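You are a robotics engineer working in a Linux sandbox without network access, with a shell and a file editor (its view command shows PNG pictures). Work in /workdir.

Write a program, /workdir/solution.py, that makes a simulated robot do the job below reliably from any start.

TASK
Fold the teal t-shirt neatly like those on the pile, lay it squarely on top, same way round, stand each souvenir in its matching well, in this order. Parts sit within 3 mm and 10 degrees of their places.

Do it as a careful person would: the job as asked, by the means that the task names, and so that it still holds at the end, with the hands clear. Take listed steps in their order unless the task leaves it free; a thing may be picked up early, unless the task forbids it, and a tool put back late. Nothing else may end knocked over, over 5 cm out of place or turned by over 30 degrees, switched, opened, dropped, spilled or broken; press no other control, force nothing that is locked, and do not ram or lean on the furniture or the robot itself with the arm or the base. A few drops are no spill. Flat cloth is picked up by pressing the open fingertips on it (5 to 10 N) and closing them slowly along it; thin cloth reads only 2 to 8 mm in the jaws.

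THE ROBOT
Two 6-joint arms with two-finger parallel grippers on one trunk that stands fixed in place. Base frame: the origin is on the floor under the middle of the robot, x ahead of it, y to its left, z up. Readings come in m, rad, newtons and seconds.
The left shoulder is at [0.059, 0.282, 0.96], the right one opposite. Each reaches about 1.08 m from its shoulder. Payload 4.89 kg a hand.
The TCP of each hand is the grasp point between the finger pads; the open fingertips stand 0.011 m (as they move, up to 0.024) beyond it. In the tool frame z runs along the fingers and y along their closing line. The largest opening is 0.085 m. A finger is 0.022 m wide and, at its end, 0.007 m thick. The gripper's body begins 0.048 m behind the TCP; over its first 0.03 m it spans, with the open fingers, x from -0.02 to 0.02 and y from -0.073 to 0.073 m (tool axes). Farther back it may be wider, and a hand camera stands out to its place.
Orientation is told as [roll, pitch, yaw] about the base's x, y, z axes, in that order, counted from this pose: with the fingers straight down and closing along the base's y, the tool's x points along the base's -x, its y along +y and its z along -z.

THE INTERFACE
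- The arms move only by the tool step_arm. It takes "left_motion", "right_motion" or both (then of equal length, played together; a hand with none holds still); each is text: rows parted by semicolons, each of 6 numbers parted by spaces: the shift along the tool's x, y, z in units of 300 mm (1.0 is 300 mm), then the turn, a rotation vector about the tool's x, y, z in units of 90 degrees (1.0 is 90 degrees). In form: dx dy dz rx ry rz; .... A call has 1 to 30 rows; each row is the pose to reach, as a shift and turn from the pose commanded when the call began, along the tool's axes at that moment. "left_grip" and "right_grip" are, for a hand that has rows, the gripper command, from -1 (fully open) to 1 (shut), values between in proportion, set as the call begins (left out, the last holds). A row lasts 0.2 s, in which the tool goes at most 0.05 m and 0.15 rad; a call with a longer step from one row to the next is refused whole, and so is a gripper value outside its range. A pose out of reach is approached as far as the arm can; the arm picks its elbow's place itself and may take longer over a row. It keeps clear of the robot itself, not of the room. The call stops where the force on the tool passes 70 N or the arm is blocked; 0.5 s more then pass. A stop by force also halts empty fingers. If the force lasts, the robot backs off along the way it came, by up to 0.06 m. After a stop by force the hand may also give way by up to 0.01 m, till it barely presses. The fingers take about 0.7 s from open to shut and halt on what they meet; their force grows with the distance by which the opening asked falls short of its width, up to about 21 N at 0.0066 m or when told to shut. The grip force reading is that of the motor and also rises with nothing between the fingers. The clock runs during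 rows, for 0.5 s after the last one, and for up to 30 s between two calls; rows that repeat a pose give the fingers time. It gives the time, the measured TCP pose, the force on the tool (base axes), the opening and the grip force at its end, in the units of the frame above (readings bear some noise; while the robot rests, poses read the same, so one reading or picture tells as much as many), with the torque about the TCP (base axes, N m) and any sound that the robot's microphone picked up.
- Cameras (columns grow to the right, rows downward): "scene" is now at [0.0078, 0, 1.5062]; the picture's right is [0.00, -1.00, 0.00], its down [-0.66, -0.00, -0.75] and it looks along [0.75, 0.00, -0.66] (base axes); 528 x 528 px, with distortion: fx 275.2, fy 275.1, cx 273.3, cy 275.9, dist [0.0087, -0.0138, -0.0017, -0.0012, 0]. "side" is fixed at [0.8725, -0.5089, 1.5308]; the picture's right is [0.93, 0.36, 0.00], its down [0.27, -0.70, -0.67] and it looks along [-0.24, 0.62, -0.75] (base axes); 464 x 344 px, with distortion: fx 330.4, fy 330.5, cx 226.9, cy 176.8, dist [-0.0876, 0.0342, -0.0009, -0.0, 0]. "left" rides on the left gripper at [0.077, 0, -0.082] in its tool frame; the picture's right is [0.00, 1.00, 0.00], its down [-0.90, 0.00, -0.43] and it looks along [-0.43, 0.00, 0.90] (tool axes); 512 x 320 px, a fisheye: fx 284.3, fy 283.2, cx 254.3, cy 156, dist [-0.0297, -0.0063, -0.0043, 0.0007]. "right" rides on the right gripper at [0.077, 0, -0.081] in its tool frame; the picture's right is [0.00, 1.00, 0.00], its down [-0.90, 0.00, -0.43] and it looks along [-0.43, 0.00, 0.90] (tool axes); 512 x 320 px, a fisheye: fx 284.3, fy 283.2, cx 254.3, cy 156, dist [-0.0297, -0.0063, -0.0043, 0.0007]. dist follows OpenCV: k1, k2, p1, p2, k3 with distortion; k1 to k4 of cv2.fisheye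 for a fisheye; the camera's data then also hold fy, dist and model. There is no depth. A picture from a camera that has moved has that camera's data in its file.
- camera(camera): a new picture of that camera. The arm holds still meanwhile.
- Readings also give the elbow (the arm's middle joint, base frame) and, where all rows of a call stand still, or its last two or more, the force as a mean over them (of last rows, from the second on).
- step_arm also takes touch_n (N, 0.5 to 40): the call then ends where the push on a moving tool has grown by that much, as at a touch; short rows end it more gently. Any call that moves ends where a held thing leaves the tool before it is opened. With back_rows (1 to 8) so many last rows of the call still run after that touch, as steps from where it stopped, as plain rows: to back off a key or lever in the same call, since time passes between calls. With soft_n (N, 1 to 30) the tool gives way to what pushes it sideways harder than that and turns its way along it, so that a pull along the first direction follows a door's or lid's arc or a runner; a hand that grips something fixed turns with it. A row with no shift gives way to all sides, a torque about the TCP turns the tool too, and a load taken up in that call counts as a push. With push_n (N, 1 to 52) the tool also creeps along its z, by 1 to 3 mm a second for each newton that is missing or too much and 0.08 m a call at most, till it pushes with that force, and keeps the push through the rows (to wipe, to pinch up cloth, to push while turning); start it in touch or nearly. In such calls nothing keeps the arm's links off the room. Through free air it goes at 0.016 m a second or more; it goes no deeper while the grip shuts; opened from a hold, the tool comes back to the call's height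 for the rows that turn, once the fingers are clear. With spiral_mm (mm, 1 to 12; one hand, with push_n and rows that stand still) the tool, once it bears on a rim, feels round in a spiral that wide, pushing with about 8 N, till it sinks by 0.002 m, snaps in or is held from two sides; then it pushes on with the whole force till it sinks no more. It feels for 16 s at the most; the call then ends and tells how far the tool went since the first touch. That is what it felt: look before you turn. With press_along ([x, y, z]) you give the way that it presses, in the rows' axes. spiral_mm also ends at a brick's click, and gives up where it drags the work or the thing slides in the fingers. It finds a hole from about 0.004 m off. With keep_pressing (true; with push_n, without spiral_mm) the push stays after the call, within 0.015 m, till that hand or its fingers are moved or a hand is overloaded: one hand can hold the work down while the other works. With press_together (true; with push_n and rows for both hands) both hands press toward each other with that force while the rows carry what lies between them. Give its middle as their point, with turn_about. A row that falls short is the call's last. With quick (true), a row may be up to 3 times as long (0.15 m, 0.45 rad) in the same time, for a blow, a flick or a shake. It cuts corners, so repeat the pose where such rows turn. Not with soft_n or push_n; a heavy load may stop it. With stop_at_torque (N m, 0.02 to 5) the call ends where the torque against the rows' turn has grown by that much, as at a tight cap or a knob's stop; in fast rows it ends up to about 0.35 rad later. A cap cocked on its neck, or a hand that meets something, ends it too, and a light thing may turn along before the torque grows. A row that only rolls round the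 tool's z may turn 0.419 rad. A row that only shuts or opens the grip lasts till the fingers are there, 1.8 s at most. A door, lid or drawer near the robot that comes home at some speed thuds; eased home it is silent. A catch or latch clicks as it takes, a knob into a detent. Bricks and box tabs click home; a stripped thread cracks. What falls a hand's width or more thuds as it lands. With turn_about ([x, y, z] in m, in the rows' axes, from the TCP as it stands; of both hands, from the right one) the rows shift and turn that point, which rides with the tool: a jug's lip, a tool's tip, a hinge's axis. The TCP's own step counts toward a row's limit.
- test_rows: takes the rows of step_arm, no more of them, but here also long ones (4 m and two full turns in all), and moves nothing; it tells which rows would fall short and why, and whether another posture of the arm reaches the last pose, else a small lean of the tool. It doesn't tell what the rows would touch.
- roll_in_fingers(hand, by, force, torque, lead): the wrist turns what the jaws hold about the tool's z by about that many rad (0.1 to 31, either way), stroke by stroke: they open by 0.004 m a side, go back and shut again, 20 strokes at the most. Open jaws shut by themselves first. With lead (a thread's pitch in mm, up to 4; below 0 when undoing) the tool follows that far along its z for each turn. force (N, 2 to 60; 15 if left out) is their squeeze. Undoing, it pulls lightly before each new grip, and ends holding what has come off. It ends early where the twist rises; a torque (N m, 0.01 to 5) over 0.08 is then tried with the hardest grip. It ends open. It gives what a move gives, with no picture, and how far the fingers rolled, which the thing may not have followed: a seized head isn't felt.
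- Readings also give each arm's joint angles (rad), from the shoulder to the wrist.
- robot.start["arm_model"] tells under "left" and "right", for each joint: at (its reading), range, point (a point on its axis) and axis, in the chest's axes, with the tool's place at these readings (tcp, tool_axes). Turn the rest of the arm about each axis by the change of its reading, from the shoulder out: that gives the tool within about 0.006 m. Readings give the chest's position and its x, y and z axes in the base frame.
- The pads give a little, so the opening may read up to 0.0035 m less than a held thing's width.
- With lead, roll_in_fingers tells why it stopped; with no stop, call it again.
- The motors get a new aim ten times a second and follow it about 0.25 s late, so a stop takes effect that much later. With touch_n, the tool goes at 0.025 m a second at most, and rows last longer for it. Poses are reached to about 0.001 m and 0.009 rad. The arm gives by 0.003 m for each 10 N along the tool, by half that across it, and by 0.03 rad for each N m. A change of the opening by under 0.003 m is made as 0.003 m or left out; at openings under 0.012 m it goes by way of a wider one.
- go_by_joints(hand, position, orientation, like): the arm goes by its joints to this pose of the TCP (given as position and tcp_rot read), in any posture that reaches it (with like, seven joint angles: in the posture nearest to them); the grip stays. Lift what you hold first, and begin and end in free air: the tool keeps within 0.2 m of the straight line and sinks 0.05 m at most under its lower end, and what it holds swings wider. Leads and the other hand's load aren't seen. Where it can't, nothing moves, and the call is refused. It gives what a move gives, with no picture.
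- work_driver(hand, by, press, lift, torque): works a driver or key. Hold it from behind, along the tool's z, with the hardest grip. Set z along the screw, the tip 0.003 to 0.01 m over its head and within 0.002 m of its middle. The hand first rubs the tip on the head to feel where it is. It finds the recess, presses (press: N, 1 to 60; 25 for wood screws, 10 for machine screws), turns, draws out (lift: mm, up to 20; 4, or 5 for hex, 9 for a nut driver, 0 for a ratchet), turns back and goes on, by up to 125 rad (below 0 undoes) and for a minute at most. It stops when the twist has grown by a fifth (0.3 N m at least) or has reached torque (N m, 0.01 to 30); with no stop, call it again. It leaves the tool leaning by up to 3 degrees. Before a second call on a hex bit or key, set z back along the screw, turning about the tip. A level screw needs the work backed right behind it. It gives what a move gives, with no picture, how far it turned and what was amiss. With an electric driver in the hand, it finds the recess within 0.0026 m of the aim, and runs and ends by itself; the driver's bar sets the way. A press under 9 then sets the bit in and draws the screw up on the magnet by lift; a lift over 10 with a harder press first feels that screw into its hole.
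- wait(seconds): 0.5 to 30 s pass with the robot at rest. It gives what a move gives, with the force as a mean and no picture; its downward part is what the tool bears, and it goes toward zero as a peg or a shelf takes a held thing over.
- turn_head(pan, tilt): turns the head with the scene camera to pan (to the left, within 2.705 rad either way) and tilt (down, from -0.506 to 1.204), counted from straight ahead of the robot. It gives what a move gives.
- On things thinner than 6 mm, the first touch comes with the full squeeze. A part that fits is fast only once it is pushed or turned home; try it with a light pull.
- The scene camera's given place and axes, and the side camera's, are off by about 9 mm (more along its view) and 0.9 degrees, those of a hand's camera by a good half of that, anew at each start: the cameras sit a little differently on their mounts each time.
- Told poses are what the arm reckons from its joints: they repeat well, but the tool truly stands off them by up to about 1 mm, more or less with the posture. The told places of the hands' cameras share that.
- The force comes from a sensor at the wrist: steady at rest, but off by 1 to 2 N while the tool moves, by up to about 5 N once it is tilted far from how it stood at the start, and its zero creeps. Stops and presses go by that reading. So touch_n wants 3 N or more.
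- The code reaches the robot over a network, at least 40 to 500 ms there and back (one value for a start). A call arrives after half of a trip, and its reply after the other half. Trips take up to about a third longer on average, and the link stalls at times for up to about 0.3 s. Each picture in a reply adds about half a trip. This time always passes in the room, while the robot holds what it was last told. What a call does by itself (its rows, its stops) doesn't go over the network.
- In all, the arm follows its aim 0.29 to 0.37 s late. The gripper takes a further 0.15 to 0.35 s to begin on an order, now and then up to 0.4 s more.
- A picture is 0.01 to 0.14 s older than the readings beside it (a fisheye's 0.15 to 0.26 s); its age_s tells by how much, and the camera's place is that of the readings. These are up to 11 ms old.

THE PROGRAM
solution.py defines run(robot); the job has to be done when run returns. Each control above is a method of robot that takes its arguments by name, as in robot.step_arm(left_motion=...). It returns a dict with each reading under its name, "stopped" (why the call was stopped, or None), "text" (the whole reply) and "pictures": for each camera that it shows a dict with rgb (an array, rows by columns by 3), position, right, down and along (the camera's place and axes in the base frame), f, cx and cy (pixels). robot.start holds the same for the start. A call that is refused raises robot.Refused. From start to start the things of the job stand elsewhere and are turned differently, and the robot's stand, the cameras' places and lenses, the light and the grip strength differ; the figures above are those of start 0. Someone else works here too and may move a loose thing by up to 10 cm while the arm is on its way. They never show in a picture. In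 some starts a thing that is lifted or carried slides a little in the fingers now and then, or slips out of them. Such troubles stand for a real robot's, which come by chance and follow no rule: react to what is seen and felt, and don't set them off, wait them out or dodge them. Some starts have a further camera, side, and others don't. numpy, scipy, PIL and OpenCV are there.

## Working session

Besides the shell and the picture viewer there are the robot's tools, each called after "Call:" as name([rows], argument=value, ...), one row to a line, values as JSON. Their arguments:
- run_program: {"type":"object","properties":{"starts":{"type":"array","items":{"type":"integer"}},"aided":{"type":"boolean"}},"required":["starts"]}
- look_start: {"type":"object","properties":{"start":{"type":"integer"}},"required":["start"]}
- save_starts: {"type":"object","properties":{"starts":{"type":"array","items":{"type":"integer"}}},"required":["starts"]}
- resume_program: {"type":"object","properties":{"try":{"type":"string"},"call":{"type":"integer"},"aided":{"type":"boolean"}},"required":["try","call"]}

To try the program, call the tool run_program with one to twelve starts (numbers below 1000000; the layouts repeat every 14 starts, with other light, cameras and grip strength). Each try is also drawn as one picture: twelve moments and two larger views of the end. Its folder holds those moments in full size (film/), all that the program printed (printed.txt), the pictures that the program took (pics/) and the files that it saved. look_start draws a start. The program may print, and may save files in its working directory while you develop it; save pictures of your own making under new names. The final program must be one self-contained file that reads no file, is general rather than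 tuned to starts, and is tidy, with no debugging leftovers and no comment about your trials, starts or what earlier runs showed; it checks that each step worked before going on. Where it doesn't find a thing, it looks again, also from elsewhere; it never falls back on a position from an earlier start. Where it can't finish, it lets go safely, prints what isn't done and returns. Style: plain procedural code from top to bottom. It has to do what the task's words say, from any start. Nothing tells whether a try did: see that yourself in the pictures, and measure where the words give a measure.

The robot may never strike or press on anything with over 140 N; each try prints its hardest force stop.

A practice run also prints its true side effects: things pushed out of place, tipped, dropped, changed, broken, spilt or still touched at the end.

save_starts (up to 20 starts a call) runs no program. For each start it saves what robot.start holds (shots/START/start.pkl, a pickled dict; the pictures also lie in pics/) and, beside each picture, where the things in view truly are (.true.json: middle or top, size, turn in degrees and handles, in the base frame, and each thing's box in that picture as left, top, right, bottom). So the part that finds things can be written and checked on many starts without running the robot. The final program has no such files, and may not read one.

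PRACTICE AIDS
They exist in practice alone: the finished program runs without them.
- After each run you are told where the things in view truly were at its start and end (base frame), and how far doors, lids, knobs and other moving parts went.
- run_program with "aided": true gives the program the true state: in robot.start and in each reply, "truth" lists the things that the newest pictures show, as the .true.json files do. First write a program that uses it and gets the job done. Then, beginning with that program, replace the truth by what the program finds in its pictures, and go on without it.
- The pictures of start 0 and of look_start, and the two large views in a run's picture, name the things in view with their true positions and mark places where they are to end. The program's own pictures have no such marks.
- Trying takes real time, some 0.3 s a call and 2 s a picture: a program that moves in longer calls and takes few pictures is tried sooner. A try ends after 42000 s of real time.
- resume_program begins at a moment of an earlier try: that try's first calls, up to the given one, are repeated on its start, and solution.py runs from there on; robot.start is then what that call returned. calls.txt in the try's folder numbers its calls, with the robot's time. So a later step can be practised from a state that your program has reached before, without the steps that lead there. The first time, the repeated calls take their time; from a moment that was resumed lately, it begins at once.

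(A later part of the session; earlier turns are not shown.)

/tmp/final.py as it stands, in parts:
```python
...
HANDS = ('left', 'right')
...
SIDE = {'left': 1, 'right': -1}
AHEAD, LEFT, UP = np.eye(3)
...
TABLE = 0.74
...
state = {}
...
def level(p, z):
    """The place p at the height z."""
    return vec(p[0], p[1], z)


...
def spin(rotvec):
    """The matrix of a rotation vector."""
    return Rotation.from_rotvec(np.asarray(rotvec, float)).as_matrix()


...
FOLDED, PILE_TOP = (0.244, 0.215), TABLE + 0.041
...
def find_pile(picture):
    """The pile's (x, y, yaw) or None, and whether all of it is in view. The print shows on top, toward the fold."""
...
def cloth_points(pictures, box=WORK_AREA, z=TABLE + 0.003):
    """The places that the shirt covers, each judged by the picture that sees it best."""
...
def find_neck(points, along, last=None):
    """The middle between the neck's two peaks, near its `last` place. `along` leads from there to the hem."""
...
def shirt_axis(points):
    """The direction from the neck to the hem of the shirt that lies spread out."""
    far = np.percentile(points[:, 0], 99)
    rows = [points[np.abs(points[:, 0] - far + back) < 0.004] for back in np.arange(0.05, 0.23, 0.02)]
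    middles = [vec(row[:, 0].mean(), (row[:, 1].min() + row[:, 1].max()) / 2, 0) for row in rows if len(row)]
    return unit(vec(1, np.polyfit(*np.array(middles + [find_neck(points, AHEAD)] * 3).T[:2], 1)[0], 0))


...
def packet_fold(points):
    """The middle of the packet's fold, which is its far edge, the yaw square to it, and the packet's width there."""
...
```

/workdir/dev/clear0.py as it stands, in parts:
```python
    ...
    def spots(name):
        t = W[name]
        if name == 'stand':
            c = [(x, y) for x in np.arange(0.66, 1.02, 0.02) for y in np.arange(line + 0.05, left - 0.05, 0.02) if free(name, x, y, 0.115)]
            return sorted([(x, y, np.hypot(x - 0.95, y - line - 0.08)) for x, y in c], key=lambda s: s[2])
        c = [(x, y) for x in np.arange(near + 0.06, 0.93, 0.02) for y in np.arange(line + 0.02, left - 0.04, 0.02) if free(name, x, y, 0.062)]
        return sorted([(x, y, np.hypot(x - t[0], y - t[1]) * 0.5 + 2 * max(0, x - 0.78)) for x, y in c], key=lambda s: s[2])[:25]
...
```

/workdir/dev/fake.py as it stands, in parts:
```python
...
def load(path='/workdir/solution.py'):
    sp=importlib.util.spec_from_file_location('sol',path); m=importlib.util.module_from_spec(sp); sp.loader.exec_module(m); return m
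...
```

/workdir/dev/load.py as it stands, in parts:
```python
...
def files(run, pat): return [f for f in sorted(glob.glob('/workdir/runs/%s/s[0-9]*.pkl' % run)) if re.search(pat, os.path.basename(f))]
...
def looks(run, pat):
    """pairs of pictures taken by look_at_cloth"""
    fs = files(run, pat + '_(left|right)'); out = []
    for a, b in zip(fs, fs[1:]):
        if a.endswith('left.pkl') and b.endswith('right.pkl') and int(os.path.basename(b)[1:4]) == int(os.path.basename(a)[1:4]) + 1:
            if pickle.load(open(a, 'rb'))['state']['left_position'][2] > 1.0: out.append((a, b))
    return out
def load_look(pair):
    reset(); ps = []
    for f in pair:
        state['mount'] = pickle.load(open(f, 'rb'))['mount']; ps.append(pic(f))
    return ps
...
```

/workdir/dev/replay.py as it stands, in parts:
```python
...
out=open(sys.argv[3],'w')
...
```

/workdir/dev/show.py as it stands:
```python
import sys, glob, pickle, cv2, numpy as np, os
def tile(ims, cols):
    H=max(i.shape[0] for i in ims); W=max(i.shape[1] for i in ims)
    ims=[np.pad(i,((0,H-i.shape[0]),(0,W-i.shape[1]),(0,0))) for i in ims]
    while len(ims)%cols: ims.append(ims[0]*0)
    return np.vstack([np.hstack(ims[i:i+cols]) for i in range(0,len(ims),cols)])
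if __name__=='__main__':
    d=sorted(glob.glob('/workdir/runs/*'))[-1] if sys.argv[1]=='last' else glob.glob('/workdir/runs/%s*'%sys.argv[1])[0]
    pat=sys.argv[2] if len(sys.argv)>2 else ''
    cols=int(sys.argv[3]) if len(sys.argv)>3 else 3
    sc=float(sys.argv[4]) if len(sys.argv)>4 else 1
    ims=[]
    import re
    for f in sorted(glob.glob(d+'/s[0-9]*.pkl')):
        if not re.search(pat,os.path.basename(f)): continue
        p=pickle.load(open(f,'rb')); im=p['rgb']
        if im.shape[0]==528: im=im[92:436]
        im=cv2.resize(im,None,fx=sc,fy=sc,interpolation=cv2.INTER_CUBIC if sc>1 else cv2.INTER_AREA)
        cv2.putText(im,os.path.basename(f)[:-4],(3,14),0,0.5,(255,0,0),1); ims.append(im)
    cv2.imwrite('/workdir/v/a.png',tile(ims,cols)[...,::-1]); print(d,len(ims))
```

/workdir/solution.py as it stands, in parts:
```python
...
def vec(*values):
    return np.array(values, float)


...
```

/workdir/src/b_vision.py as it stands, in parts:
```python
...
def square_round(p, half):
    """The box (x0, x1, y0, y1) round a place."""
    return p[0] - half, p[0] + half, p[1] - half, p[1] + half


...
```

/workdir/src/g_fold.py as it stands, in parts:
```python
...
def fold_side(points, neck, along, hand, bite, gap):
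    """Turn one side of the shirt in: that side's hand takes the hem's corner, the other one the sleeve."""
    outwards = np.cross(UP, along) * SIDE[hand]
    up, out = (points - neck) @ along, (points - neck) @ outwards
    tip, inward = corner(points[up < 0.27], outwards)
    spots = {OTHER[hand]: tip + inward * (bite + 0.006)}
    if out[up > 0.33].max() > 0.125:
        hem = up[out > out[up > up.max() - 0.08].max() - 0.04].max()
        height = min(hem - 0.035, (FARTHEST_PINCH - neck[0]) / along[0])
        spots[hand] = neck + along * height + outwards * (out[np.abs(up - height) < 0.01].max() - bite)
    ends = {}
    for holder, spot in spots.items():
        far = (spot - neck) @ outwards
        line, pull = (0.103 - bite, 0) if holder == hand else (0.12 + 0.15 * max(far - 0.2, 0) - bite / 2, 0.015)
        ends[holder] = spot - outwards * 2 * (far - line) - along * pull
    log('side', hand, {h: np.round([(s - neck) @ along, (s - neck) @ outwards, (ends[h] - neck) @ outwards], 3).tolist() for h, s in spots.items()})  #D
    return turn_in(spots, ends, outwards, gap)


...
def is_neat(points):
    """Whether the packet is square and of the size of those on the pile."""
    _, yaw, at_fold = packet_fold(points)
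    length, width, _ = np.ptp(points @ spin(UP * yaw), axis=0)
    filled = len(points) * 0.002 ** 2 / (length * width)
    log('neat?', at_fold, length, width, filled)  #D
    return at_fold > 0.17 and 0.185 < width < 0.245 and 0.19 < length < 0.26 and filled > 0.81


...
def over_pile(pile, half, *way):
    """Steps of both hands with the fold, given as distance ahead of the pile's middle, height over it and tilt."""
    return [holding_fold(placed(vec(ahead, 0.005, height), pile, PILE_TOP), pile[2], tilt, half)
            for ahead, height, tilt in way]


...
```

View /workdir/v/a.png

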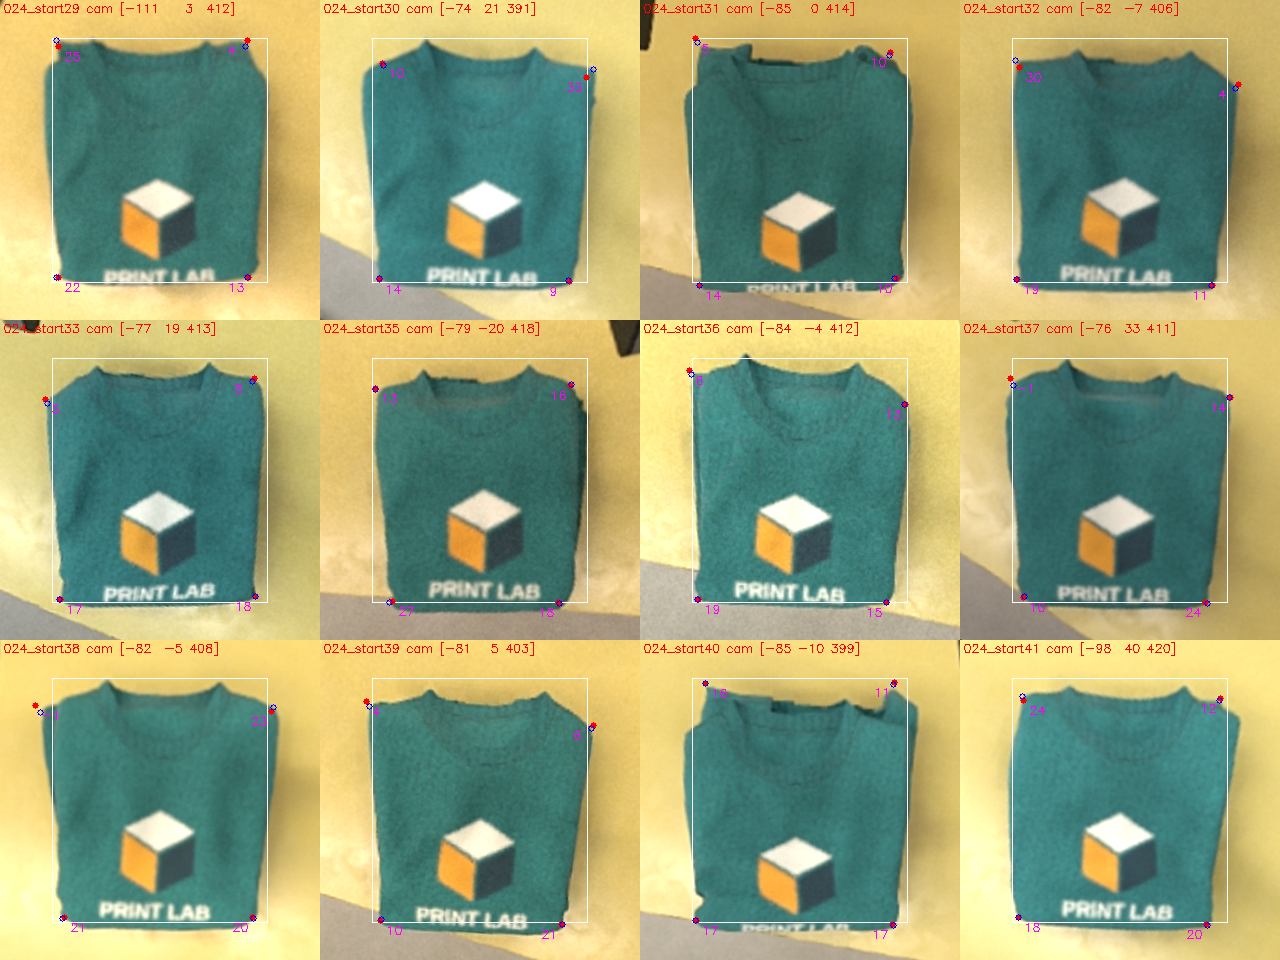

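```bash
cd /workdir; cat > dev/t53.py <<'E'
exec(open('/workdir/dev/load.py').read())
R=[]
for r in sys.argv[1].split(','):
  for d in sorted(glob.glob('/workdir/runs/'+r),key=lambda d:(d.split('_start')[0],int(d.split('start')[-1]))):
    run=os.path.basename(d); fs=files(run,'[0-9]_result_right')
    if not fs: continue
    pts=cloth_points(load_look(looks(run,'half')[-1]),z=TABLE+0.012)
    fold,yaw,wf=packet_fold(pts); t=(pts-fold)@spin(UP*yaw)
    state.update(top=PILE_TOP,border=pts[:,1].min()-0.01); state.pop('home',None)
    w,_=find_pile(load_look(files(run,'fetch_right')[-1:])[0])
    p=load_look([fs[0]])[0]
    q=(cloth_points([p],square_round(w,0.22),PILE_TOP+0.015)-level(w,0))@spin(UP*w[2])
    a=q[q[:,0]<q[:,0].min()+0.05,1]
    row=[(t[:,1].max()+t[:,1].min())/2,(q[:,1].max()+q[:,1].min())/2,(a.max()+a.min())/2,np.ptp(t[:,1]),np.ptp(q[:,1]),wf,np.ptp(a),np.ptp(t[:,0]),q[:,0].min(),q[:,0].max()]
    R.append(row); print(run,(1000*np.array(row)).round().astype(int),'pile yaw %.2f packet yaw %.2f'%(w[2],yaw))
R=np.array(R)*1000; print('mean',R.mean(0).round(1),'sd',R.std(0).round(1)); print(np.polyfit(R[:,0],R[:,1],1),np.corrcoef(R[:,0],R[:,1])[0,1],np.polyfit(R[:,3],R[:,4],1),np.corrcoef(R[:,3],R[:,4])[0,1])
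E
echo 'tableoff pileoff foldoff tableW pileW foldW pilefoldW tableL xmin xmax'; python3 dev/t53.py '024_*,025_*'; python3 dev/t50.py '024_*'
```

```text
tableoff pileoff foldoff tableW pileW foldW pilefoldW tableL xmin xmax
024_start29 [   6    8    5  214  217  196  198  211 -120  116] pile yaw 0.29 packet yaw -0.03
024_start30 [   4    6    4  215  228  201  199  215 -125  118] pile yaw 0.44 packet yaw 0.09
024_start31 [   9    6    2  229  223  207  202  211 -125  117] pile yaw 0.23 packet yaw 0.15
024_start32 [   0    1    3  224  220  202  197  223 -126  110] pile yaw 0.15 packet yaw 0.00
024_start33 [   6    6    3  219  215  195  193  227 -126  113] pile yaw 0.39 packet yaw 0.05
024_start35 [  11    5    3  212  208  185  184  222 -127  110] pile yaw 0.05 packet yaw 0.16
024_start36 [   0    2    6  207  214  195  197  221 -124  122] pile yaw 0.20 packet yaw 0.07
024_start37 [  -1    2    5  215  219  193  192  223 -125  118] pile yaw 0.60 packet yaw 0.05
024_start38 [   9    6    5  223  231  198  197  223 -125  116] pile yaw 0.13 packet yaw 0.07
024_start39 [  -1    2    7  214  218  184  186  218 -126  113] pile yaw 0.29 packet yaw -0.00
024_start40 [   1    3    3  218  228  206  201  209 -127  113] pile yaw 0.15 packet yaw -0.01
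024_start41 [   1    0   10  215  226  199  200  221 -125  114] pile yaw 0.63 packet yaw -0.11
025_start42 [   3    0    0  228  237  205  202  222 -124  116] pile yaw 0.59 packet yaw -0.13
025_start43 [  -2   -7    5  220  230  194  200  223 -118  121] pile yaw 0.18 packet yaw -0.13
025_start44 [   0    1    2  222  231  206  203  222 -120  126] pile yaw 0.27 packet yaw 0.00
025_start45 [  15    3    4  217  215  182  184  234 -123  120] pile yaw 0.30 packet yaw 0.16
025_start46 [   6   -4    1  212  219  191  196  220 -119  122] pile yaw 0.18 packet yaw 0.03
025_start47 [   7   -1    3  205  218  184  186  227 -125  116] pile yaw 0.38 packet yaw -0.04
025_start48 [   8   13    6  225  221  205  206  232 -125  118] pile yaw 0.55 packet yaw 0.12
025_start49 [   3    7    5  228  243  213  217  236 -123  122] pile yaw 0.07 packet yaw 0.09
025_start50 [   1    5    7  230  238  216  216  225 -121  120] pile yaw 0.07 packet yaw 0.06
025_start51 [   2    5    6  218  232  205  208  219 -119  118] pile yaw 0.59 packet yaw 0.09
025_start52 [   9    9    3  217  218  196  200  216 -117  128] pile yaw 0.26 packet yaw -0.02
025_start53 [   5    8    6  241  245  214  215  236 -133  119] pile yaw 0.28 packet yaw 0.15
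mean [   4.3    3.6    4.3  219.5  224.8  198.9  199.1  222.5 -123.8  117.7] sd [4.4 4.3 2.2 7.9 9.5 9.4 9.  7.1 3.5 4.4]
[0.4431 1.6845] 0.4524036900793269 [ 0.888  29.8882] 0.741419477203021
024_start29
   neck 0.610 0.028 ax -0.10 len 0.473 -130/145 -195/200 -219/201 -213/192 -197/176 -171/161 -165/159 -164/163 -156/169 | r (97,210>29) (422,158>41)
   neck 0.622 0.023 ax -0.10 len 0.476 -111/154 -108/201 -105/198 -103/187 -101/173  -97/162  -93/162  -92/161  -88/164 | l (79,192>44) (409,160>39)
   neck 0.619 0.015 ax -0.10 len 0.478 -109/101 -104/102 -101/109  -97/107  -93/105  -83/107  -75/111  -70/112  -62/110
024_start30
   neck 0.587 -0.004 ax -0.03 len 0.465 -139/147 -208/199 -211/200 -204/187 -189/174 -171/166 -170/164 -166/162 -164/167 | r (85,206>32) (429,161>38)
   neck 0.592 -0.008 ax -0.03 len 0.461 -107/147 -106/202 -105/200 -102/187 -101/174  -95/166  -91/164  -88/162  -84/163 | l (86,195>41) (417,158>41)
   neck 0.594 -0.014 ax -0.03 len 0.462 -105/105 -102/104  -99/102  -96/105  -91/105  -85/106  -75/106  -67/110  -60/103
024_start31
   neck 0.599 0.009 ax -0.06 len 0.456 -136/146 -200/201 -225/205 -209/191 -190/180 -169/169 -167/167 -163/165 -161/170 | r (95,216>25) (421,159>40)
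   neck 0.607 0.006 ax -0.06 len 0.455 -104/140 -106/196 -106/201 -106/188 -104/176 -102/164 -100/164  -96/159  -90/157 | l (88,195>41) (409,158>41)
   neck 0.612 0.000 ax -0.06 len 0.457  -98/110 -102/108 -102/106 -100/104  -95/103  -92/108  -86/107  -80/104  -70/ 99
024_start32
   neck 0.572 0.033 ax -0.12 len 0.491 -141/144 -197/207 -225/213 -214/202 -195/186 -170/171 -171/171 -171/169 -170/165 | r (98,216>25) (450,169>30)
   neck 0.582 0.022 ax -0.12 len 0.483 -110/164 -108/215 -106/212 -100/201  -95/185  -90/175  -85/176  -84/174  -82/165 | l (78,206>32) (442,162>37)
   neck 0.586 0.017 ax -0.12 len 0.486 -107/112 -104/112 -100/112  -94/110  -85/110  -76/111  -69/112  -63/114  -56/115
024_start33
   neck 0.586 -0.003 ax -0.06 len 0.470 -142/144 -202/202 -217/199 -204/193 -188/179 -171/167 -165/165 -163/163 -163/160 | r (88,210>29) (433,162>37)
   neck 0.590 -0.014 ax -0.06 len 0.478 -104/162 -104/204  -98/200  -94/196  -90/184  -82/174  -77/177  -69/177  -61/179 | l (77,195>41) (438,176>23)
   neck 0.584 -0.025 ax -0.06 len 0.477 -104/116 -100/115  -93/113  -84/111  -78/114  -68/119  -57/120  -47/123  -35/122
024_start35
   neck 0.592 0.010 ax -0.07 len 0.460 -133/145 -205/199 -233/199 -216/186 -195/173 -175/167 -171/165 -170/166 -167/162 | r (96,224>19) (425,164>35)
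   neck 0.597 -0.001 ax -0.07 len 0.463  -96/158 -100/206  -98/201  -94/188  -91/175  -85/174  -76/176  -67/176  -61/167 | l (78,196>40) (401,174>25)
   neck 0.595 -0.008 ax -0.07 len 0.463  -92/101  -97/101  -93/ 99  -88/ 96  -83/ 95  -76/ 95  -68/ 91  -59/ 84  -55/ 72
024_start36
   neck 0.593 0.038 ax -0.16 len 0.481 -130/136 -186/194 -234/190 -223/182 -204/170 -166/161 -162/160 -158/161 -158/158 | r (110,226>18) (442,156>43)
   neck 0.599 0.029 ax -0.16 len 0.475 -111/148 -111/195 -106/191 -102/183 -101/171  -94/164  -82/165  -87/165  -88/161 | l (77,185>51) (403,161>38)
   neck 0.597 0.015 ax -0.16 len 0.476 -101/ 93 -103/ 96  -96/ 96  -92/101  -90/101  -80/101  -68/102  -71/101  -68/ 88
024_start37
   neck 0.589 -0.004 ax -0.02 len 0.466 -154/139 -214/196 -213/216 -204/203 -183/184 -170/167 -168/165 -169/164 -162/162 | l (95,208>30) (428,159>40)
   neck 0.598 -0.004 ax -0.02 len 0.458 -152/103 -207/102 -211/100 -200/ 97 -181/ 94 -166/ 94 -162/ 91 -161/ 84 -153/ 76 | r (84,204>33) (418,151>48)
   neck 0.604 -0.003 ax -0.02 len 0.454 -110/101 -109/ 98 -109/ 97 -104/ 91 -101/ 88  -97/ 86  -94/ 81  -87/ 73  -81/ 62
024_start38
   neck 0.589 0.000 ax -0.03 len 0.461 -135/152 -194/205 -213/208 -204/197 -187/178 -171/164 -165/162 -163/162 -158/162 | r (92,204>33) (425,155>44)
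   neck 0.598 0.002 ax -0.03 len 0.457 -109/147 -108/202 -109/206 -108/193 -107/177 -107/159 -107/156 -103/156  -87/154 | l (93,199>37) (414,151>48)
   neck 0.600 0.008 ax -0.03 len 0.458 -111/103 -110/100 -109/ 98 -108/ 96 -107/ 91 -105/ 86 -103/ 80  -99/ 74  -83/ 58
024_start39
   neck 0.587 0.008 ax -0.05 len 0.465 -147/148 -214/202 -246/209 -254/199 -230/184 -175/169 -174/166 -172/168 -170/169 | r (117,254>-1) (429,167>32)
   neck 0.595 -0.003 ax -0.05 len 0.458 -103/155  -99/210  -98/212  -94/200  -91/184  -86/174  -79/175  -75/175  -68/176 | l (85,205>33) (414,172>27)
   neck 0.601 0.001 ax -0.05 len 0.455 -105/107 -103/102 -100/ 98  -95/ 92  -93/ 87  -92/ 83  -87/ 77  -83/ 71  -78/ 58
024_start40
   neck 0.581 0.005 ax -0.04 len 0.489 -135/151 -199/202 -244/201 -263/190 -231/176 -175/167 -172/167 -170/168 -169/168 | r (125,258>-3) (448,165>34)
   neck 0.589 -0.004 ax -0.04 len 0.484 -108/161 -107/202 -104/201  -99/191  -95/176  -88/169  -86/172  -81/172  -79/171 | l (78,192>44) (439,170>29)
   neck 0.588 -0.009 ax -0.04 len 0.488 -104/109 -103/108 -100/107  -95/105  -89/107  -83/109  -74/109  -67/108  -61/107
024_start41
   neck 0.585 0.041 ax -0.11 len 0.483 -145/142 -202/177 -243/176 -257/168 -235/160 -176/158 -172/158 -166/162 -161/164 | r (121,254>-1) (447,155>44)
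   neck 0.593 0.036 ax -0.11 len 0.481 -104/161  -99/178  -98/177  -95/169  -93/161  -91/164  -84/165  -83/168  -80/169 | l (80,169>67) (432,166>33)
   neck 0.587 0.033 ax -0.11 len 0.482  -99/100  -96/104  -91/110  -87/113  -84/111  -79/113  -73/114  -71/112  -67/112
```

```bash
cd /workdir; cat > dev/t54.py <<'E'
exec(open('/workdir/dev/load.py').read())
O=[]
for r in sys.argv[1].split(','):
  for d in sorted(glob.glob('/workdir/runs/'+r),key=lambda d:(d.split('_start')[0],int(d.split('start')[-1]))):
    run=os.path.basename(d); L=looks(run,'sides'); neck=None
    for k,l in enumerate(L[:2]):
        pts=cloth_points(load_look(l),z=TABLE+(0.008 if k else 0.003))
        if k==0: along=shirt_axis(pts)
        neck=find_neck(pts,along,neck)
    up,aside=(pts-neck)@along,(pts-neck)@np.cross(UP,along)
    hand=max(HANDS,key=lambda hand:(aside*SIDE[hand]).max()); out=aside*SIDE[hand]
    O.append(-out[up<0.16].min())
print(np.round(O,3),np.mean(O),np.std(O))
E
python3 dev/t54.py '024_*,025_*'; cat dev/final.sh; cat dev/replay.py | head -60
```

```text
[0.112 0.107 0.107 0.11  0.105 0.101 0.112 0.103 0.11  0.104 0.109 0.105 0.107 0.108 0.119 0.102 0.096 0.109 0.108 0.115 0.103 0.108 0.107 0.116] 0.10763691019028258 0.004867223873184375
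#!/bin/bash
# final build: no dev lines, no hooks
cd /workdir; cat src/[a-y]_*.py | grep -v '#D$' | python3 -c "
import sys,re
s=sys.stdin.read(); s=re.sub(r'\n+(# -{20,})',r'\n\n\n\1',s); s=re.sub(r'\n{4,}','\n\n\n',s); sys.stdout.write(s.rstrip()+'\n')" > ${1:-solution.py}
python3 -c "import ast;ast.parse(open('${1:-solution.py}').read())"
"""replay.py PROGRAM RUN OUT: run a built program on a kinematic stand-in that serves the pictures of a recorded try"""
import sys,glob,pickle,numpy as np,inspect,os
ns={}; exec(compile(open(sys.argv[1]).read(),sys.argv[1],'exec'),ns); globals().update({k:ns[k] for k in ('HANDS','spin','down','Rotation','FINGERS_DOWN','tip_depth','TABLE','angle_between')})
P=[(os.path.basename(f)[:-4],pickle.load(open(f,'rb'))) for f in sorted(glob.glob('/workdir/runs/%s/s[0-9]*.pkl'%sys.argv[2]))]
out=open(sys.argv[3],'w')
class Fake:
    class Refused(Exception): pass
    def __init__(s):
        s.pose={h:ns['rest_pose'](h) for h in HANDS}; s.r={'t':0.0,'stopped':None,'text':''}; s.k=0
        for h in HANDS: s.r[h+'_grip_width']=0.0852; s.r[h+'_gripper_force']=0
        s.sync(); s.start=s.r
    def sync(s):
        for h in HANDS:
            p,R=s.pose[h]; s.r[h+'_position']=list(p); s.r[h+'_tcp_rot']=list(Rotation.from_matrix(R@FINGERS_DOWN).as_euler('xyz'))
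            w=s.r[h+'_grip_width']; low=(p+R[:,2]*tip_depth(w))[2]-0.011*abs(R[2,0])-abs(R[2,1])*(w/2+0.004)
            s.r[h+'_force']=[0,0,max(0,TABLE+0.002-low)*3300]
    def camera(s,camera):
        c=[(np.linalg.norm(np.array(p['state'][camera+'_position'])-s.pose[camera][0])+0.002*i,s.k+i) for i,(n,p) in enumerate(P[s.k:s.k+12]) if n.endswith(camera)]
        if not c: raise SystemExit('out of pictures')
        d,k=min(c); s.k=k+1; p=P[k][1]; print('camera',P[k][0],round(d,3),file=out)
        r=dict(s.r,pictures={camera:{a:b for a,b in p.items() if a not in('truth','mount','state')}})
        for key in ('_position','_tcp_rot','_grip_width'): r[camera+key]=p['state'][camera+key]
        return r
    def step_arm(s,**kw):
        s.r=dict(s.r); print(kw,file=out)
        for h in HANDS:
            if h+'_motion' not in kw: continue
            rows=np.array([[float(x) for x in row.split()] for row in kw[h+'_motion'].split(';')]); assert len(rows)<=30
            p0,R0=last=s.pose[h]; k=3 if kw.get('quick') else 1
            for row in rows:
                p=p0+R0@row[:3]*0.3; R=R0@spin(row[3:]*np.pi/2)
                assert np.linalg.norm(p-last[0])<=0.0501*k and angle_between(last[1],R)<=0.1501*k,(h,row); last=(p,R)
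            s.pose[h]=last
            if h+'_grip' in kw:
                w=(1-kw[h+'_grip'])/2*0.085
                if w==0:
                    F={f.function:f.frame for f in inspect.stack(0)}
                    w=F['take'].f_locals['plan']['width'] if 'take' in F else 0.059 if 'slide_stand' in F else 0.003
                s.r[h+'_grip_width']=w
        s.sync(); return s.r
ns['run'](Fake()); print('done',ns['state']['seated'])
```

```bash
cd /workdir; python3 - <<'E'
p='src/g_fold.py'; s=open(p).read()
old="""    ends = {}
    for holder, spot in spots.items():
        far = (spot - neck) @ outwards
        line, pull = (0.103 - bite, 0) if holder == hand else (0.12 + 0.15 * max(far - 0.2, 0) - bite / 2, 0.015)
"""
new="""    # The second side makes up for what the first one is too wide or too narrow at the shoulder.
    first = -out[up < 0.16].min()
    shoulder, ends = 0.114 - np.clip(first - 0.1025, -0.008, 0.008) * (first < 0.135), {}
    for holder, spot in spots.items():
        far = (spot - neck) @ outwards
        line, pull = (0.103 - bite, 0) if holder == hand else (shoulder + 0.15 * max(far - 0.2, 0) - bite / 2, 0.015)
"""
assert old in s; s=s.replace(old,new)
old="vec(ahead, 0.005, height)"; assert old in s; s=s.replace(old,"vec(ahead, 0.001, height)")
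old="at_fold > 0.17 and 0.185 < width"; assert old in s; s=s.replace(old,"at_fold > 0.16 and 0.18 < width")
open(p,'w').write(s)
E
bash dev/final.sh; awk 'length>120' solution.py | wc -l; time python3 dev/replay.py solution.py 024_start30 /tmp/o.txt; diff old/final025.py solution.py; cp solution.py old/final026.py; cp -r src old/src026
```

```text
0
done ['house', 'cube', 'vase', 'pawn', 'tower']
1544c1544,1546
<     ends = {}
---
>     # The second side makes up for what the first one is too wide or too narrow at the shoulder.
>     first = -out[up < 0.16].min()
>     shoulder, ends = 0.114 - np.clip(first - 0.1025, -0.008, 0.008) * (first < 0.135), {}
1547c1549
<         line, pull = (0.103 - bite, 0) if holder == hand else (0.12 + 0.15 * max(far - 0.2, 0) - bite / 2, 0.015)
---
>         line, pull = (0.103 - bite, 0) if holder == hand else (shoulder + 0.15 * max(far - 0.2, 0) - bite / 2, 0.015)
1606c1608
<     return at_fold > 0.17 and 0.185 < width < 0.245 and 0.19 < length < 0.26 and filled > 0.81
---
>     return at_fold > 0.16 and 0.18 < width < 0.245 and 0.19 < length < 0.26 and filled > 0.81
1618c1620
<     return [holding_fold(placed(vec(ahead, 0.005, height), pile, PILE_TOP), pile[2], tilt, half)
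---
>     return [holding_fold(placed(vec(ahead, 0.001, height), pile, PILE_TOP), pile[2], tilt, half)
real	0m5.900s
user	0m5.459s
sys	0m0.325s
```

Call:
run_program(starts=[54,55,56,57,58,59,60,61,62,63,64,65], aided=false)

```text
start 54: the program ran to its end; ended at 715 s after 339 calls; force stops 0; side effects: none; picture: runs/026_start54/film.png
truly, at the start (base frame, m): teal t-shirt middle [0.767, -0.253, 0.766], its own corners (two of the hem, then the upper outer ends) [[0.714, -0.283, 0.746], [0.735, -0.233, 0.742], [0.78, -0.285, 0.741], [0.748, -0.108, 0.747]], the middle of its top edge [0.802, -0.21, 0.742], 20% lying open; souvenir stand middle [0.92, 0.2, 0.747], turned -39.0 degrees; white souvenir pawn middle [0.876, 0.046, 0.762], turned -68.0 degrees; yellow souvenir cube middle [0.681, 0.136, 0.752], turned -98.0 degrees; red souvenir house middle [0.647, 0.21, 0.758], turned -144.0 degrees; purple souvenir tower middle [0.702, 0.182, 0.767], turned -83.0 degrees; orange souvenir vase middle [0.755, 0.185, 0.763], turned 159.0 degrees
truly, at the end (base frame, m): teal t-shirt middle [0.765, -0.626, 0.798], its own corners (two of the hem, then the upper outer ends) [[0.864, -0.578, 0.789], [0.876, -0.66, 0.784], [0.824, -0.603, 0.805], [0.81, -0.632, 0.795]], the middle of its top edge [0.882, -0.611, 0.787], 27% lying open; souvenir stand middle [0.916, 0.194, 0.747], turned -38.0 degrees; white souvenir pawn middle [0.926, 0.243, 0.77], turned -57.0 degrees; yellow souvenir cube middle [0.963, 0.215, 0.76], turned -39.0 degrees; red souvenir house middle [0.916, 0.194, 0.766], turned 140.0 degrees; purple souvenir tower middle [0.871, 0.172, 0.775], turned -39.0 degrees; orange souvenir vase middle [0.906, 0.143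, 0.771], turned 133.0 degrees; folded teal t-shirt middle [0.778, -0.626, 0.771], turned -80.0 degrees; folded teal t-shirt middle [0.792, -0.622, 0.75], turned -83.0 degrees

start 55: the program ran to its end; ended at 481 s after 268 calls; force stops 0; side effects: none; picture: runs/026_start55/film.png
truly, at the start (base frame, m): teal t-shirt middle [0.72, -0.195, 0.766], its own corners (two of the hem, then the upper outer ends) [[0.668, -0.224, 0.746], [0.689, -0.175, 0.742], [0.734, -0.228, 0.741], [0.703, -0.05, 0.747]], the middle of its top edge [0.756, -0.153, 0.742], 20% lying open; souvenir stand middle [0.918, 0.205, 0.747], turned 13.0 degrees; white souvenir pawn middle [0.794, 0.245, 0.762], turned 153.0 degrees; yellow souvenir cube middle [0.721, 0.106, 0.752], turned 10.0 degrees; red souvenir house middle [0.714, 0.003, 0.758], turned -34.0 degrees; purple souvenir tower middle [0.788, 0.05, 0.767], turned -107.0 degrees; orange souvenir vase middle [0.707, 0.22, 0.763], turned 45.0 degrees
truly, at the end (base frame, m): teal t-shirt middle [0.849, -0.6, 0.797], its own corners (two of the hem, then the upper outer ends) [[0.981, -0.608, 0.783], [0.905, -0.739, 0.786], [0.904, -0.617, 0.801], [0.906, -0.618, 0.789]], the middle of its top edge [0.961, -0.641, 0.789], 26% lying open; souvenir stand middle [0.918, 0.206, 0.747], turned 14.0 degrees; white souvenir pawn middle [0.886, 0.243, 0.77], turned 140.0 degrees; yellow souvenir cube middle [0.931, 0.256, 0.76], turned 14.0 degrees; red souvenir house middle [0.918, 0.205, 0.766], turned 14.0 degrees; purple souvenir tower middle [0.907, 0.157, 0.775], turned -76.0 degrees; orange souvenir vase middle [0.952, 0.168, 0.771], turned 93.0 degrees; folded teal t-shirt middle [0.857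, -0.609, 0.771], turned -116.0 degrees

start 56: the program ran to its end; ended at 498 s after 257 calls; force stops 0; side effects: none; picture: runs/026_start56/film.png
truly, at the start (base frame, m): teal t-shirt middle [0.744, -0.255, 0.766], its own corners (two of the hem, then the upper outer ends) [[0.692, -0.284, 0.746], [0.713, -0.235, 0.742], [0.758, -0.288, 0.741], [0.727, -0.11, 0.747]], the middle of its top edge [0.78, -0.213, 0.742], 20% lying open; souvenir stand middle [0.896, 0.136, 0.747], turned -163.0 degrees; white souvenir pawn middle [0.691, 0.142, 0.762], turned -91.0 degrees; yellow souvenir cube middle [0.836, 0.264, 0.752], turned 6.0 degrees; red souvenir house middle [0.809, 0.013, 0.758], turned -1.0 degrees; purple souvenir tower middle [0.677, 0.294, 0.767], turned 101.0 degrees; orange souvenir vase middle [0.708, -0.007, 0.763], turned 61.0 degrees
truly, at the end (base frame, m): teal t-shirt middle [0.876, -0.491, 0.795], its own corners (two of the hem, then the upper outer ends) [[1.015, -0.511, 0.791], [0.951, -0.599, 0.791], [0.933, -0.51, 0.791], [0.906, -0.52, 0.793]], the middle of its top edge [0.975, -0.558, 0.794], 27% lying open; souvenir stand middle [0.892, 0.136, 0.747], turned -163.0 degrees; white souvenir pawn middle [0.927, 0.099, 0.77], turned -82.0 degrees; yellow souvenir cube middle [0.883, 0.086, 0.76], turned 17.0 degrees; red souvenir house middle [0.892, 0.136, 0.766], turned 16.0 degrees; purple souvenir tower middle [0.9, 0.186, 0.775], turned 107.0 degrees; orange souvenir vase middle [0.858, 0.172, 0.771], turned 75.0 degrees; folded teal t-shirt middle [0.886, -0.5, 0.771], turned -124.0 degrees; folded teal t-shirt middle [0.891, -0.502, 0.75], turned -125.0 degrees

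start 57: the program ran to its end; ended at 146 s after 100 calls; force stops 0; side effects: none; picture: runs/026_start57/film.png
truly, at the start (base frame, m): teal t-shirt middle [0.861, -0.228, 0.766], its own corners (two of the hem, then the upper outer ends) [[0.818, -0.27, 0.746], [0.825, -0.217, 0.742], [0.882, -0.255, 0.741], [0.804, -0.094, 0.747]], the middle of its top edge [0.883, -0.177, 0.742], 20% lying open; souvenir stand middle [0.885, 0.235, 0.747], turned -54.0 degrees; white souvenir pawn middle [0.821, 0.095, 0.762], turned 174.0 degrees; yellow souvenir cube middle [0.729, 0.234, 0.752], turned 75.0 degrees; red souvenir house middle [1.028, -0.001, 0.758], turned 112.0 degrees; purple souvenir tower middle [0.764, -0.145, 0.767], turned 67.0 degrees; orange souvenir vase middle [0.749, -0.033, 0.763], turned 11.0 degrees; folded teal t-shirt middle [0.832, -0.612, 0.771], turned -103.0 degrees
truly, at the end (base frame, m): teal t-shirt middle [0.861, -0.228, 0.766], its own corners (two of the hem, then the upper outer ends) [[0.818, -0.27, 0.746], [0.825, -0.217, 0.742], [0.882, -0.255, 0.741], [0.804, -0.094, 0.747]], the middle of its top edge [0.883, -0.177, 0.742], 20% lying open; souvenir stand middle [0.881, 0.232, 0.747], turned -54.0 degrees; white souvenir pawn middle [0.904, 0.277, 0.77], turned -175.0 degrees; yellow souvenir cube middle [0.932, 0.24, 0.76], turned 36.0 degrees; red souvenir house middle [1.028, -0.001, 0.758], turned 112.0 degrees; purple souvenir tower middle [0.831, 0.224, 0.775], turned -54.0 degrees; orange souvenir vase middle [0.859, 0.185, 0.771], turned 10.0 degrees; folded teal t-shirt middle [0.832, -0.612, 0.771], turned -103.0 degrees; folded teal t-shirt middle [0.839, -0.626, 0.75],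 turned -106.0 degrees
Not done: the shirt; cannot reach the house
Not done: the house; cannot reach the house

start 58: the program ran to its end; ended at 560 s after 278 calls; force stops 0; side effects: none; picture: runs/026_start58/film.png
truly, at the start (base frame, m): teal t-shirt middle [0.873, -0.325, 0.766], its own corners (two of the hem, then the upper outer ends) [[0.825, -0.36, 0.746], [0.84, -0.308, 0.742], [0.891, -0.355, 0.741], [0.838, -0.183, 0.747]], the middle of its top edge [0.904, -0.278, 0.742], 20% lying open; souvenir stand middle [0.934, 0.164, 0.747], turned -143.0 degrees; white souvenir pawn middle [0.77, -0.024, 0.762], turned -117.0 degrees; yellow souvenir cube middle [0.857, -0.127, 0.752], turned 142.0 degrees; red souvenir house middle [0.676, 0.246, 0.758], turned -102.0 degrees; purple souvenir tower middle [0.791, 0.022, 0.767], turned -4.0 degrees; orange souvenir vase middle [0.773, 0.111, 0.763], turned -160.0 degrees
truly, at the end (base frame, m): teal t-shirt middle [0.84, -0.625, 0.797], its own corners (two of the hem, then the upper outer ends) [[0.924, -0.536, 0.793], [0.98, -0.63, 0.792], [0.886, -0.597, 0.797], [0.905, -0.596, 0.796]], the middle of its top edge [0.952, -0.597, 0.795], 26% lying open; souvenir stand middle [0.93, 0.166, 0.747], turned -143.0 degrees; white souvenir pawn middle [0.975, 0.143, 0.77], turned -81.0 degrees; yellow souvenir cube middle [0.937, 0.116, 0.76], turned 128.0 degrees; red souvenir house middle [0.93, 0.166, 0.766], turned -142.0 degrees; purple souvenir tower middle [0.919, 0.215, 0.775], turned 37.0 degrees; orange souvenir vase middle [0.884, 0.188, 0.771], turned -160.0 degrees; folded teal t-shirt middle [0.845, -0.621, 0.771], turned -66.0 degrees

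start 59: the program ran to its end; ended at 510 s after 268 calls; force stops 0; side effects: none; picture: runs/026_start59/film.png
truly, at the start (base frame, m): teal t-shirt middle [0.753, -0.377, 0.766], its own corners (two of the hem, then the upper outer ends) [[0.693, -0.38, 0.746], [0.734, -0.345, 0.742], [0.75, -0.412, 0.741], [0.801, -0.239, 0.747]], the middle of its top edge [0.804, -0.355, 0.742], 20% lying open; souvenir stand middle [0.933, 0.16, 0.747], turned -130.0 degrees; white souvenir pawn middle [0.686, 0.164, 0.762], turned -30.0 degrees; yellow souvenir cube middle [0.819, -0.02, 0.752], turned 137.0 degrees; red souvenir house middle [0.707, 0.067, 0.758], turned -5.0 degrees; purple souvenir tower middle [0.745, 0.243, 0.767], turned 96.0 degrees; orange souvenir vase middle [0.723, -0.155, 0.763], turned -95.0 degrees; folded teal t-shirt middle [0.781, -0.614, 0.771], turned -82.0 degrees
truly, at the end (base frame, m): teal t-shirt middle [0.778, -0.615, 0.797], its own corners (two of the hem, then the upper outer ends) [[0.886, -0.546, 0.783], [0.879, -0.651, 0.787], [0.839, -0.617, 0.792], [0.832, -0.599, 0.799]], the middle of its top edge [0.895, -0.597, 0.787], 28% lying open; souvenir stand middle [0.931, 0.162, 0.747], turned -130.0 degrees; white souvenir pawn middle [0.979, 0.15, 0.77], turned 17.0 degrees; yellow souvenir cube middle [0.95, 0.115, 0.76], turned 140.0 degrees; red souvenir house middle [0.93, 0.162, 0.766], turned 50.0 degrees; purple souvenir tower middle [0.91, 0.207, 0.775], turned 50.0 degrees; orange souvenir vase middle [0.881, 0.171, 0.771], turned -93.0 degrees; folded teal t-shirt middle [0.787, -0.615, 0.771], turned -83.0 degrees; folded teal t-shirt middle [0.802, -0.613, 0.75], turned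 -86.0 degrees

start 60: the program ran to its end; ended at 528 s after 285 calls; force stops 0; side effects: none; picture: runs/026_start60/film.png
truly, at the start (base frame, m): teal t-shirt middle [0.742, -0.218, 0.766], its own corners (two of the hem, then the upper outer ends) [[0.685, -0.236, 0.746], [0.716, -0.192, 0.742], [0.748, -0.253, 0.741], [0.755, -0.073, 0.747]], the middle of its top edge [0.786, -0.184, 0.742], 20% lying open; souvenir stand middle [0.774, 0.062, 0.747], turned 11.0 degrees; white souvenir pawn middle [0.856, 0.294, 0.762], turned 96.0 degrees; yellow souvenir cube middle [0.687, 0.196, 0.752], turned -104.0 degrees; red souvenir house middle [0.925, 0.181, 0.758], turned -4.0 degrees; purple souvenir tower middle [0.923, -0.034, 0.767], turned -161.0 degrees; orange souvenir vase middle [0.614, 0.033, 0.763], turned 38.0 degrees
truly, at the end (base frame, m): teal t-shirt middle [0.853, -0.568, 0.795], its own corners (two of the hem, then the upper outer ends) [[0.969, -0.531, 0.79], [0.983, -0.618, 0.787], [0.912, -0.548, 0.808], [0.926, -0.554, 0.799]], the middle of its top edge [0.967, -0.558, 0.787], 26% lying open; souvenir stand middle [0.771, 0.064, 0.747], turned 9.0 degrees; white souvenir pawn middle [0.742, 0.105, 0.77], turned 110.0 degrees; yellow souvenir cube middle [0.787, 0.111, 0.76], turned -79.0 degrees; red souvenir house middle [0.772, 0.064, 0.766], turned 9.0 degrees; purple souvenir tower middle [0.757, 0.016, 0.775], turned -170.0 degrees; orange souvenir vase middle [0.802, 0.023, 0.771], turned 36.0 degrees; folded teal t-shirt middle [0.863, -0.57, 0.771], turned -85.0 degrees

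start 61: the program ran to its end; ended at 553 s after 278 calls; force stops 0; side effects: none; picture: runs/026_start61/film.png
truly, at the start (base frame, m): teal t-shirt middle [0.836, -0.254, 0.766], its own corners (two of the hem, then the upper outer ends) [[0.779, -0.273, 0.746], [0.809, -0.228, 0.742], [0.843, -0.288, 0.741], [0.846, -0.109, 0.747]], the middle of its top edge [0.879, -0.219, 0.742], 21% lying open; souvenir stand middle [0.927, 0.188, 0.747], turned -145.0 degrees; white souvenir pawn middle [0.689, 0.013, 0.762], turned -130.0 degrees; yellow souvenir cube middle [0.709, 0.223, 0.752], turned 115.0 degrees; red souvenir house middle [0.786, 0.151, 0.758], turned -64.0 degrees; purple souvenir tower middle [0.72, 0.13, 0.767], turned -17.0 degrees; orange souvenir vase middle [0.65, 0.092, 0.763], turned 89.0 degrees
truly, at the end (base frame, m): teal t-shirt middle [0.856, -0.637, 0.795], its own corners (two of the hem, then the upper outer ends) [[0.957, -0.508, 0.798], [0.976, -0.663, 0.793], [0.903, -0.626, 0.795], [0.905, -0.61, 0.79]], the middle of its top edge [0.968, -0.595, 0.792], 28% lying open; souvenir stand middle [0.921, 0.18, 0.747], turned -147.0 degrees; white souvenir pawn middle [0.964, 0.154, 0.77], turned -70.0 degrees; yellow souvenir cube middle [0.926, 0.129, 0.76], turned 123.0 degrees; red souvenir house middle [0.921, 0.18, 0.766], turned -146.0 degrees; purple souvenir tower middle [0.915, 0.23, 0.775], turned -55.0 degrees; orange souvenir vase middle [0.877, 0.203, 0.771], turned 84.0 degrees

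start 62: the program ran to its end; ended at 621 s after 357 calls; force stops 0; side effects: none; picture: runs/026_start62/film.png
truly, at the start (base frame, m): teal t-shirt middle [0.754, -0.257, 0.766], its own corners (two of the hem, then the upper outer ends) [[0.713, -0.301, 0.746], [0.719, -0.247, 0.742], [0.777, -0.284, 0.741], [0.695, -0.124, 0.747]], the middle of its top edge [0.776, -0.206, 0.742], 20% lying open; souvenir stand middle [0.897, 0.117, 0.747], turned 65.0 degrees; white souvenir pawn middle [0.736, 0.244, 0.762], turned -51.0 degrees; yellow souvenir cube middle [0.808, 0.228, 0.752], turned 91.0 degrees; red souvenir house middle [0.641, 0.013, 0.758], turned -78.0 degrees; purple souvenir tower middle [0.657, 0.287, 0.767], turned -132.0 degrees; orange souvenir vase middle [0.642, 0.14, 0.763], turned 129.0 degrees
truly, at the end (base frame, m): teal t-shirt middle [0.83, -0.514, 0.796], its own corners (two of the hem, then the upper outer ends) [[0.982, -0.509, 0.79], [0.906, -0.626, 0.784], [0.863, -0.544, 0.795], [0.88, -0.535, 0.793]], the middle of its top edge [0.926, -0.583, 0.792], 28% lying open; souvenir stand middle [0.895, 0.115, 0.747], turned 66.0 degrees; white souvenir pawn middle [0.844, 0.114, 0.77], turned -51.0 degrees; yellow souvenir cube middle [0.863, 0.155, 0.76], turned 65.0 degrees; red souvenir house middle [0.894, 0.115, 0.766], turned -114.0 degrees; purple souvenir tower middle [0.927, 0.077, 0.775], turned -25.0 degrees; orange souvenir vase middle [0.946, 0.117, 0.771], turned 112.0 degrees; folded teal t-shirt middle [0.837, -0.522, 0.771], turned -120.0 degrees; folded teal t-shirt middle [0.843, -0.527, 0.75], turned -121.0 degrees

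start 63: the program ran to its end; ended at 257 s after 188 calls; force stops 0; side effects: none; picture: runs/026_start63/film.png
truly, at the start (base frame, m): teal t-shirt middle [0.835, -0.301, 0.766], its own corners (two of the hem, then the upper outer ends) [[0.785, -0.334, 0.746], [0.802, -0.283, 0.742], [0.851, -0.332, 0.741], [0.805, -0.158, 0.747]], the middle of its top edge [0.867, -0.255, 0.742], 20% lying open; souvenir stand middle [0.894, 0.064, 0.747], turned 99.0 degrees; white souvenir pawn middle [0.864, -0.193, 0.762], turned -167.0 degrees; yellow souvenir cube middle [0.727, 0.041, 0.752], turned 64.0 degrees; red souvenir house middle [0.684, 0.149, 0.758], turned -83.0 degrees; purple souvenir tower middle [0.738, 0.204, 0.767], turned 44.0 degrees; orange souvenir vase middle [0.753, -0.107, 0.763], turned -84.0 degrees; folded teal t-shirt middle [0.752, -0.733, 0.771], turned -80.0 degrees; folded teal t-shirt middle [0.765, -0.732, 0.75], turned -83.0 degrees
truly, at the end (base frame, m): teal t-shirt middle [0.835, -0.301, 0.766], its own corners (two of the hem, then the upper outer ends) [[0.785, -0.334, 0.746], [0.802, -0.283, 0.742], [0.851, -0.332, 0.741], [0.805, -0.158, 0.747]], the middle of its top edge [0.867, -0.255, 0.742], 20% lying open; souvenir stand middle [0.891, 0.065, 0.747], turned 99.0 degrees; white souvenir pawn middle [0.85, 0.035, 0.77], turned -87.0 degrees; yellow souvenir cube middle [0.843, 0.082, 0.76], turned 99.0 degrees; red souvenir house middle [0.892, 0.066, 0.766], turned -82.0 degrees; purple souvenir tower middle [0.939, 0.05, 0.775], turned 99.0 degrees; orange souvenir vase middle [0.931, 0.096, 0.771], turned -85.0 degrees
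Not done: the shirt; cannot clear the table

start 64: the program ran to its end; ended at 491 s after 284 calls; force stops 0; side effects: none; picture: runs/026_start64/film.png
truly, at the start (base frame, m): teal t-shirt middle [0.85, -0.216, 0.766], its own corners (two of the hem, then the upper outer ends) [[0.805, -0.255, 0.746], [0.815, -0.202, 0.742], [0.87, -0.245, 0.741], [0.803, -0.078, 0.747]], the middle of its top edge [0.876, -0.167, 0.742], 20% lying open; souvenir stand middle [0.823, 0.086, 0.747], turned -4.0 degrees; white souvenir pawn middle [0.82, 0.266, 0.762], turned 59.0 degrees; yellow souvenir cube middle [0.883, 0.304, 0.752], turned 54.0 degrees; red souvenir house middle [0.711, 0.308, 0.758], turned -83.0 degrees; purple souvenir tower middle [0.64, 0.168, 0.767], turned 102.0 degrees; orange souvenir vase middle [0.636, 0.23, 0.763], turned 82.0 degrees; folded teal t-shirt middle [0.745, -0.529, 0.771], turned -77.0 degrees; folded teal t-shirt middle [0.758, -0.528, 0.75], turned -80.0 degrees
truly, at the end (base frame, m): teal t-shirt middle [0.724, -0.541, 0.797], its own corners (two of the hem, then the upper outer ends) [[0.82, -0.484, 0.793], [0.836, -0.579, 0.789], [0.763, -0.497, 0.815], [0.792, -0.535, 0.794]], the middle of its top edge [0.846, -0.534, 0.791], 26% lying open; souvenir stand middle [0.822, 0.087, 0.747], turned -4.0 degrees; white souvenir pawn middle [0.804, 0.134, 0.77], turned 65.0 degrees; yellow souvenir cube middle [0.849, 0.131, 0.76], turned 86.0 degrees; red souvenir house middle [0.821, 0.087, 0.766], turned -4.0 degrees; purple souvenir tower middle [0.798, 0.044, 0.775], turned 87.0 degrees; orange souvenir vase middle [0.844, 0.041, 0.771], turned 6.0 degrees; folded teal t-shirt middle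 [0.735, -0.538, 0.771], turned -79.0 degrees; folded teal t-shirt middle [0.75, -0.533, 0.75], turned -83.0 degrees

start 65: the program ran to its end; ended at 457 s after 261 calls; force stops 0; side effects: none; picture: runs/026_start65/film.png
truly, at the start (base frame, m): teal t-shirt middle [0.826, -0.127, 0.766], its own corners (two of the hem, then the upper outer ends) [[0.766, -0.125, 0.746], [0.81, -0.094, 0.742], [0.821, -0.162, 0.741], [0.886, 0.006, 0.747]], the middle of its top edge [0.879, -0.109, 0.742], 20% lying open; souvenir stand middle [0.845, 0.183, 0.747], turned -108.0 degrees; white souvenir pawn middle [0.733, 0.337, 0.762], turned -16.0 degrees; yellow souvenir cube middle [0.638, 0.005, 0.752], turned -35.0 degrees; red souvenir house middle [0.721, 0.276, 0.758], turned -120.0 degrees; purple souvenir tower middle [0.63, 0.242, 0.767], turned 35.0 degrees; orange souvenir vase middle [0.826, 0.339, 0.763], turned -170.0 degrees; folded teal t-shirt middle [0.854, -0.488, 0.771], turned -58.0 degrees; folded teal t-shirt middle [0.866, -0.489, 0.75], turned -60.0 degrees
truly, at the end (base frame, m): teal t-shirt middle [0.844, -0.492, 0.794], its own corners (two of the hem, then the upper outer ends) [[0.91, -0.404, 0.786], [0.951, -0.461, 0.783], [0.894, -0.446, 0.795], [0.91, -0.464, 0.792]], the middle of its top edge [0.952, -0.427, 0.785], 28% lying open; souvenir stand middle [0.848, 0.182, 0.747], turned -107.0 degrees; white souvenir pawn middle [0.898, 0.189, 0.77], turned -14.0 degrees; yellow souvenir cube middle [0.884, 0.146, 0.76], turned -17.0 degrees; red souvenir house middle [0.848, 0.182, 0.766], turned -107.0 degrees; purple souvenir tower middle [0.813, 0.216, 0.775], turned 72.0 degrees; orange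 souvenir vase middle [0.799, 0.173, 0.771], turned -166.0 degrees; folded teal t-shirt middle [0.855, -0.493, 0.771], turned -60.0 degrees; folded teal t-shirt middle [0.867, -0.492, 0.75], turned -62.0 degrees
```

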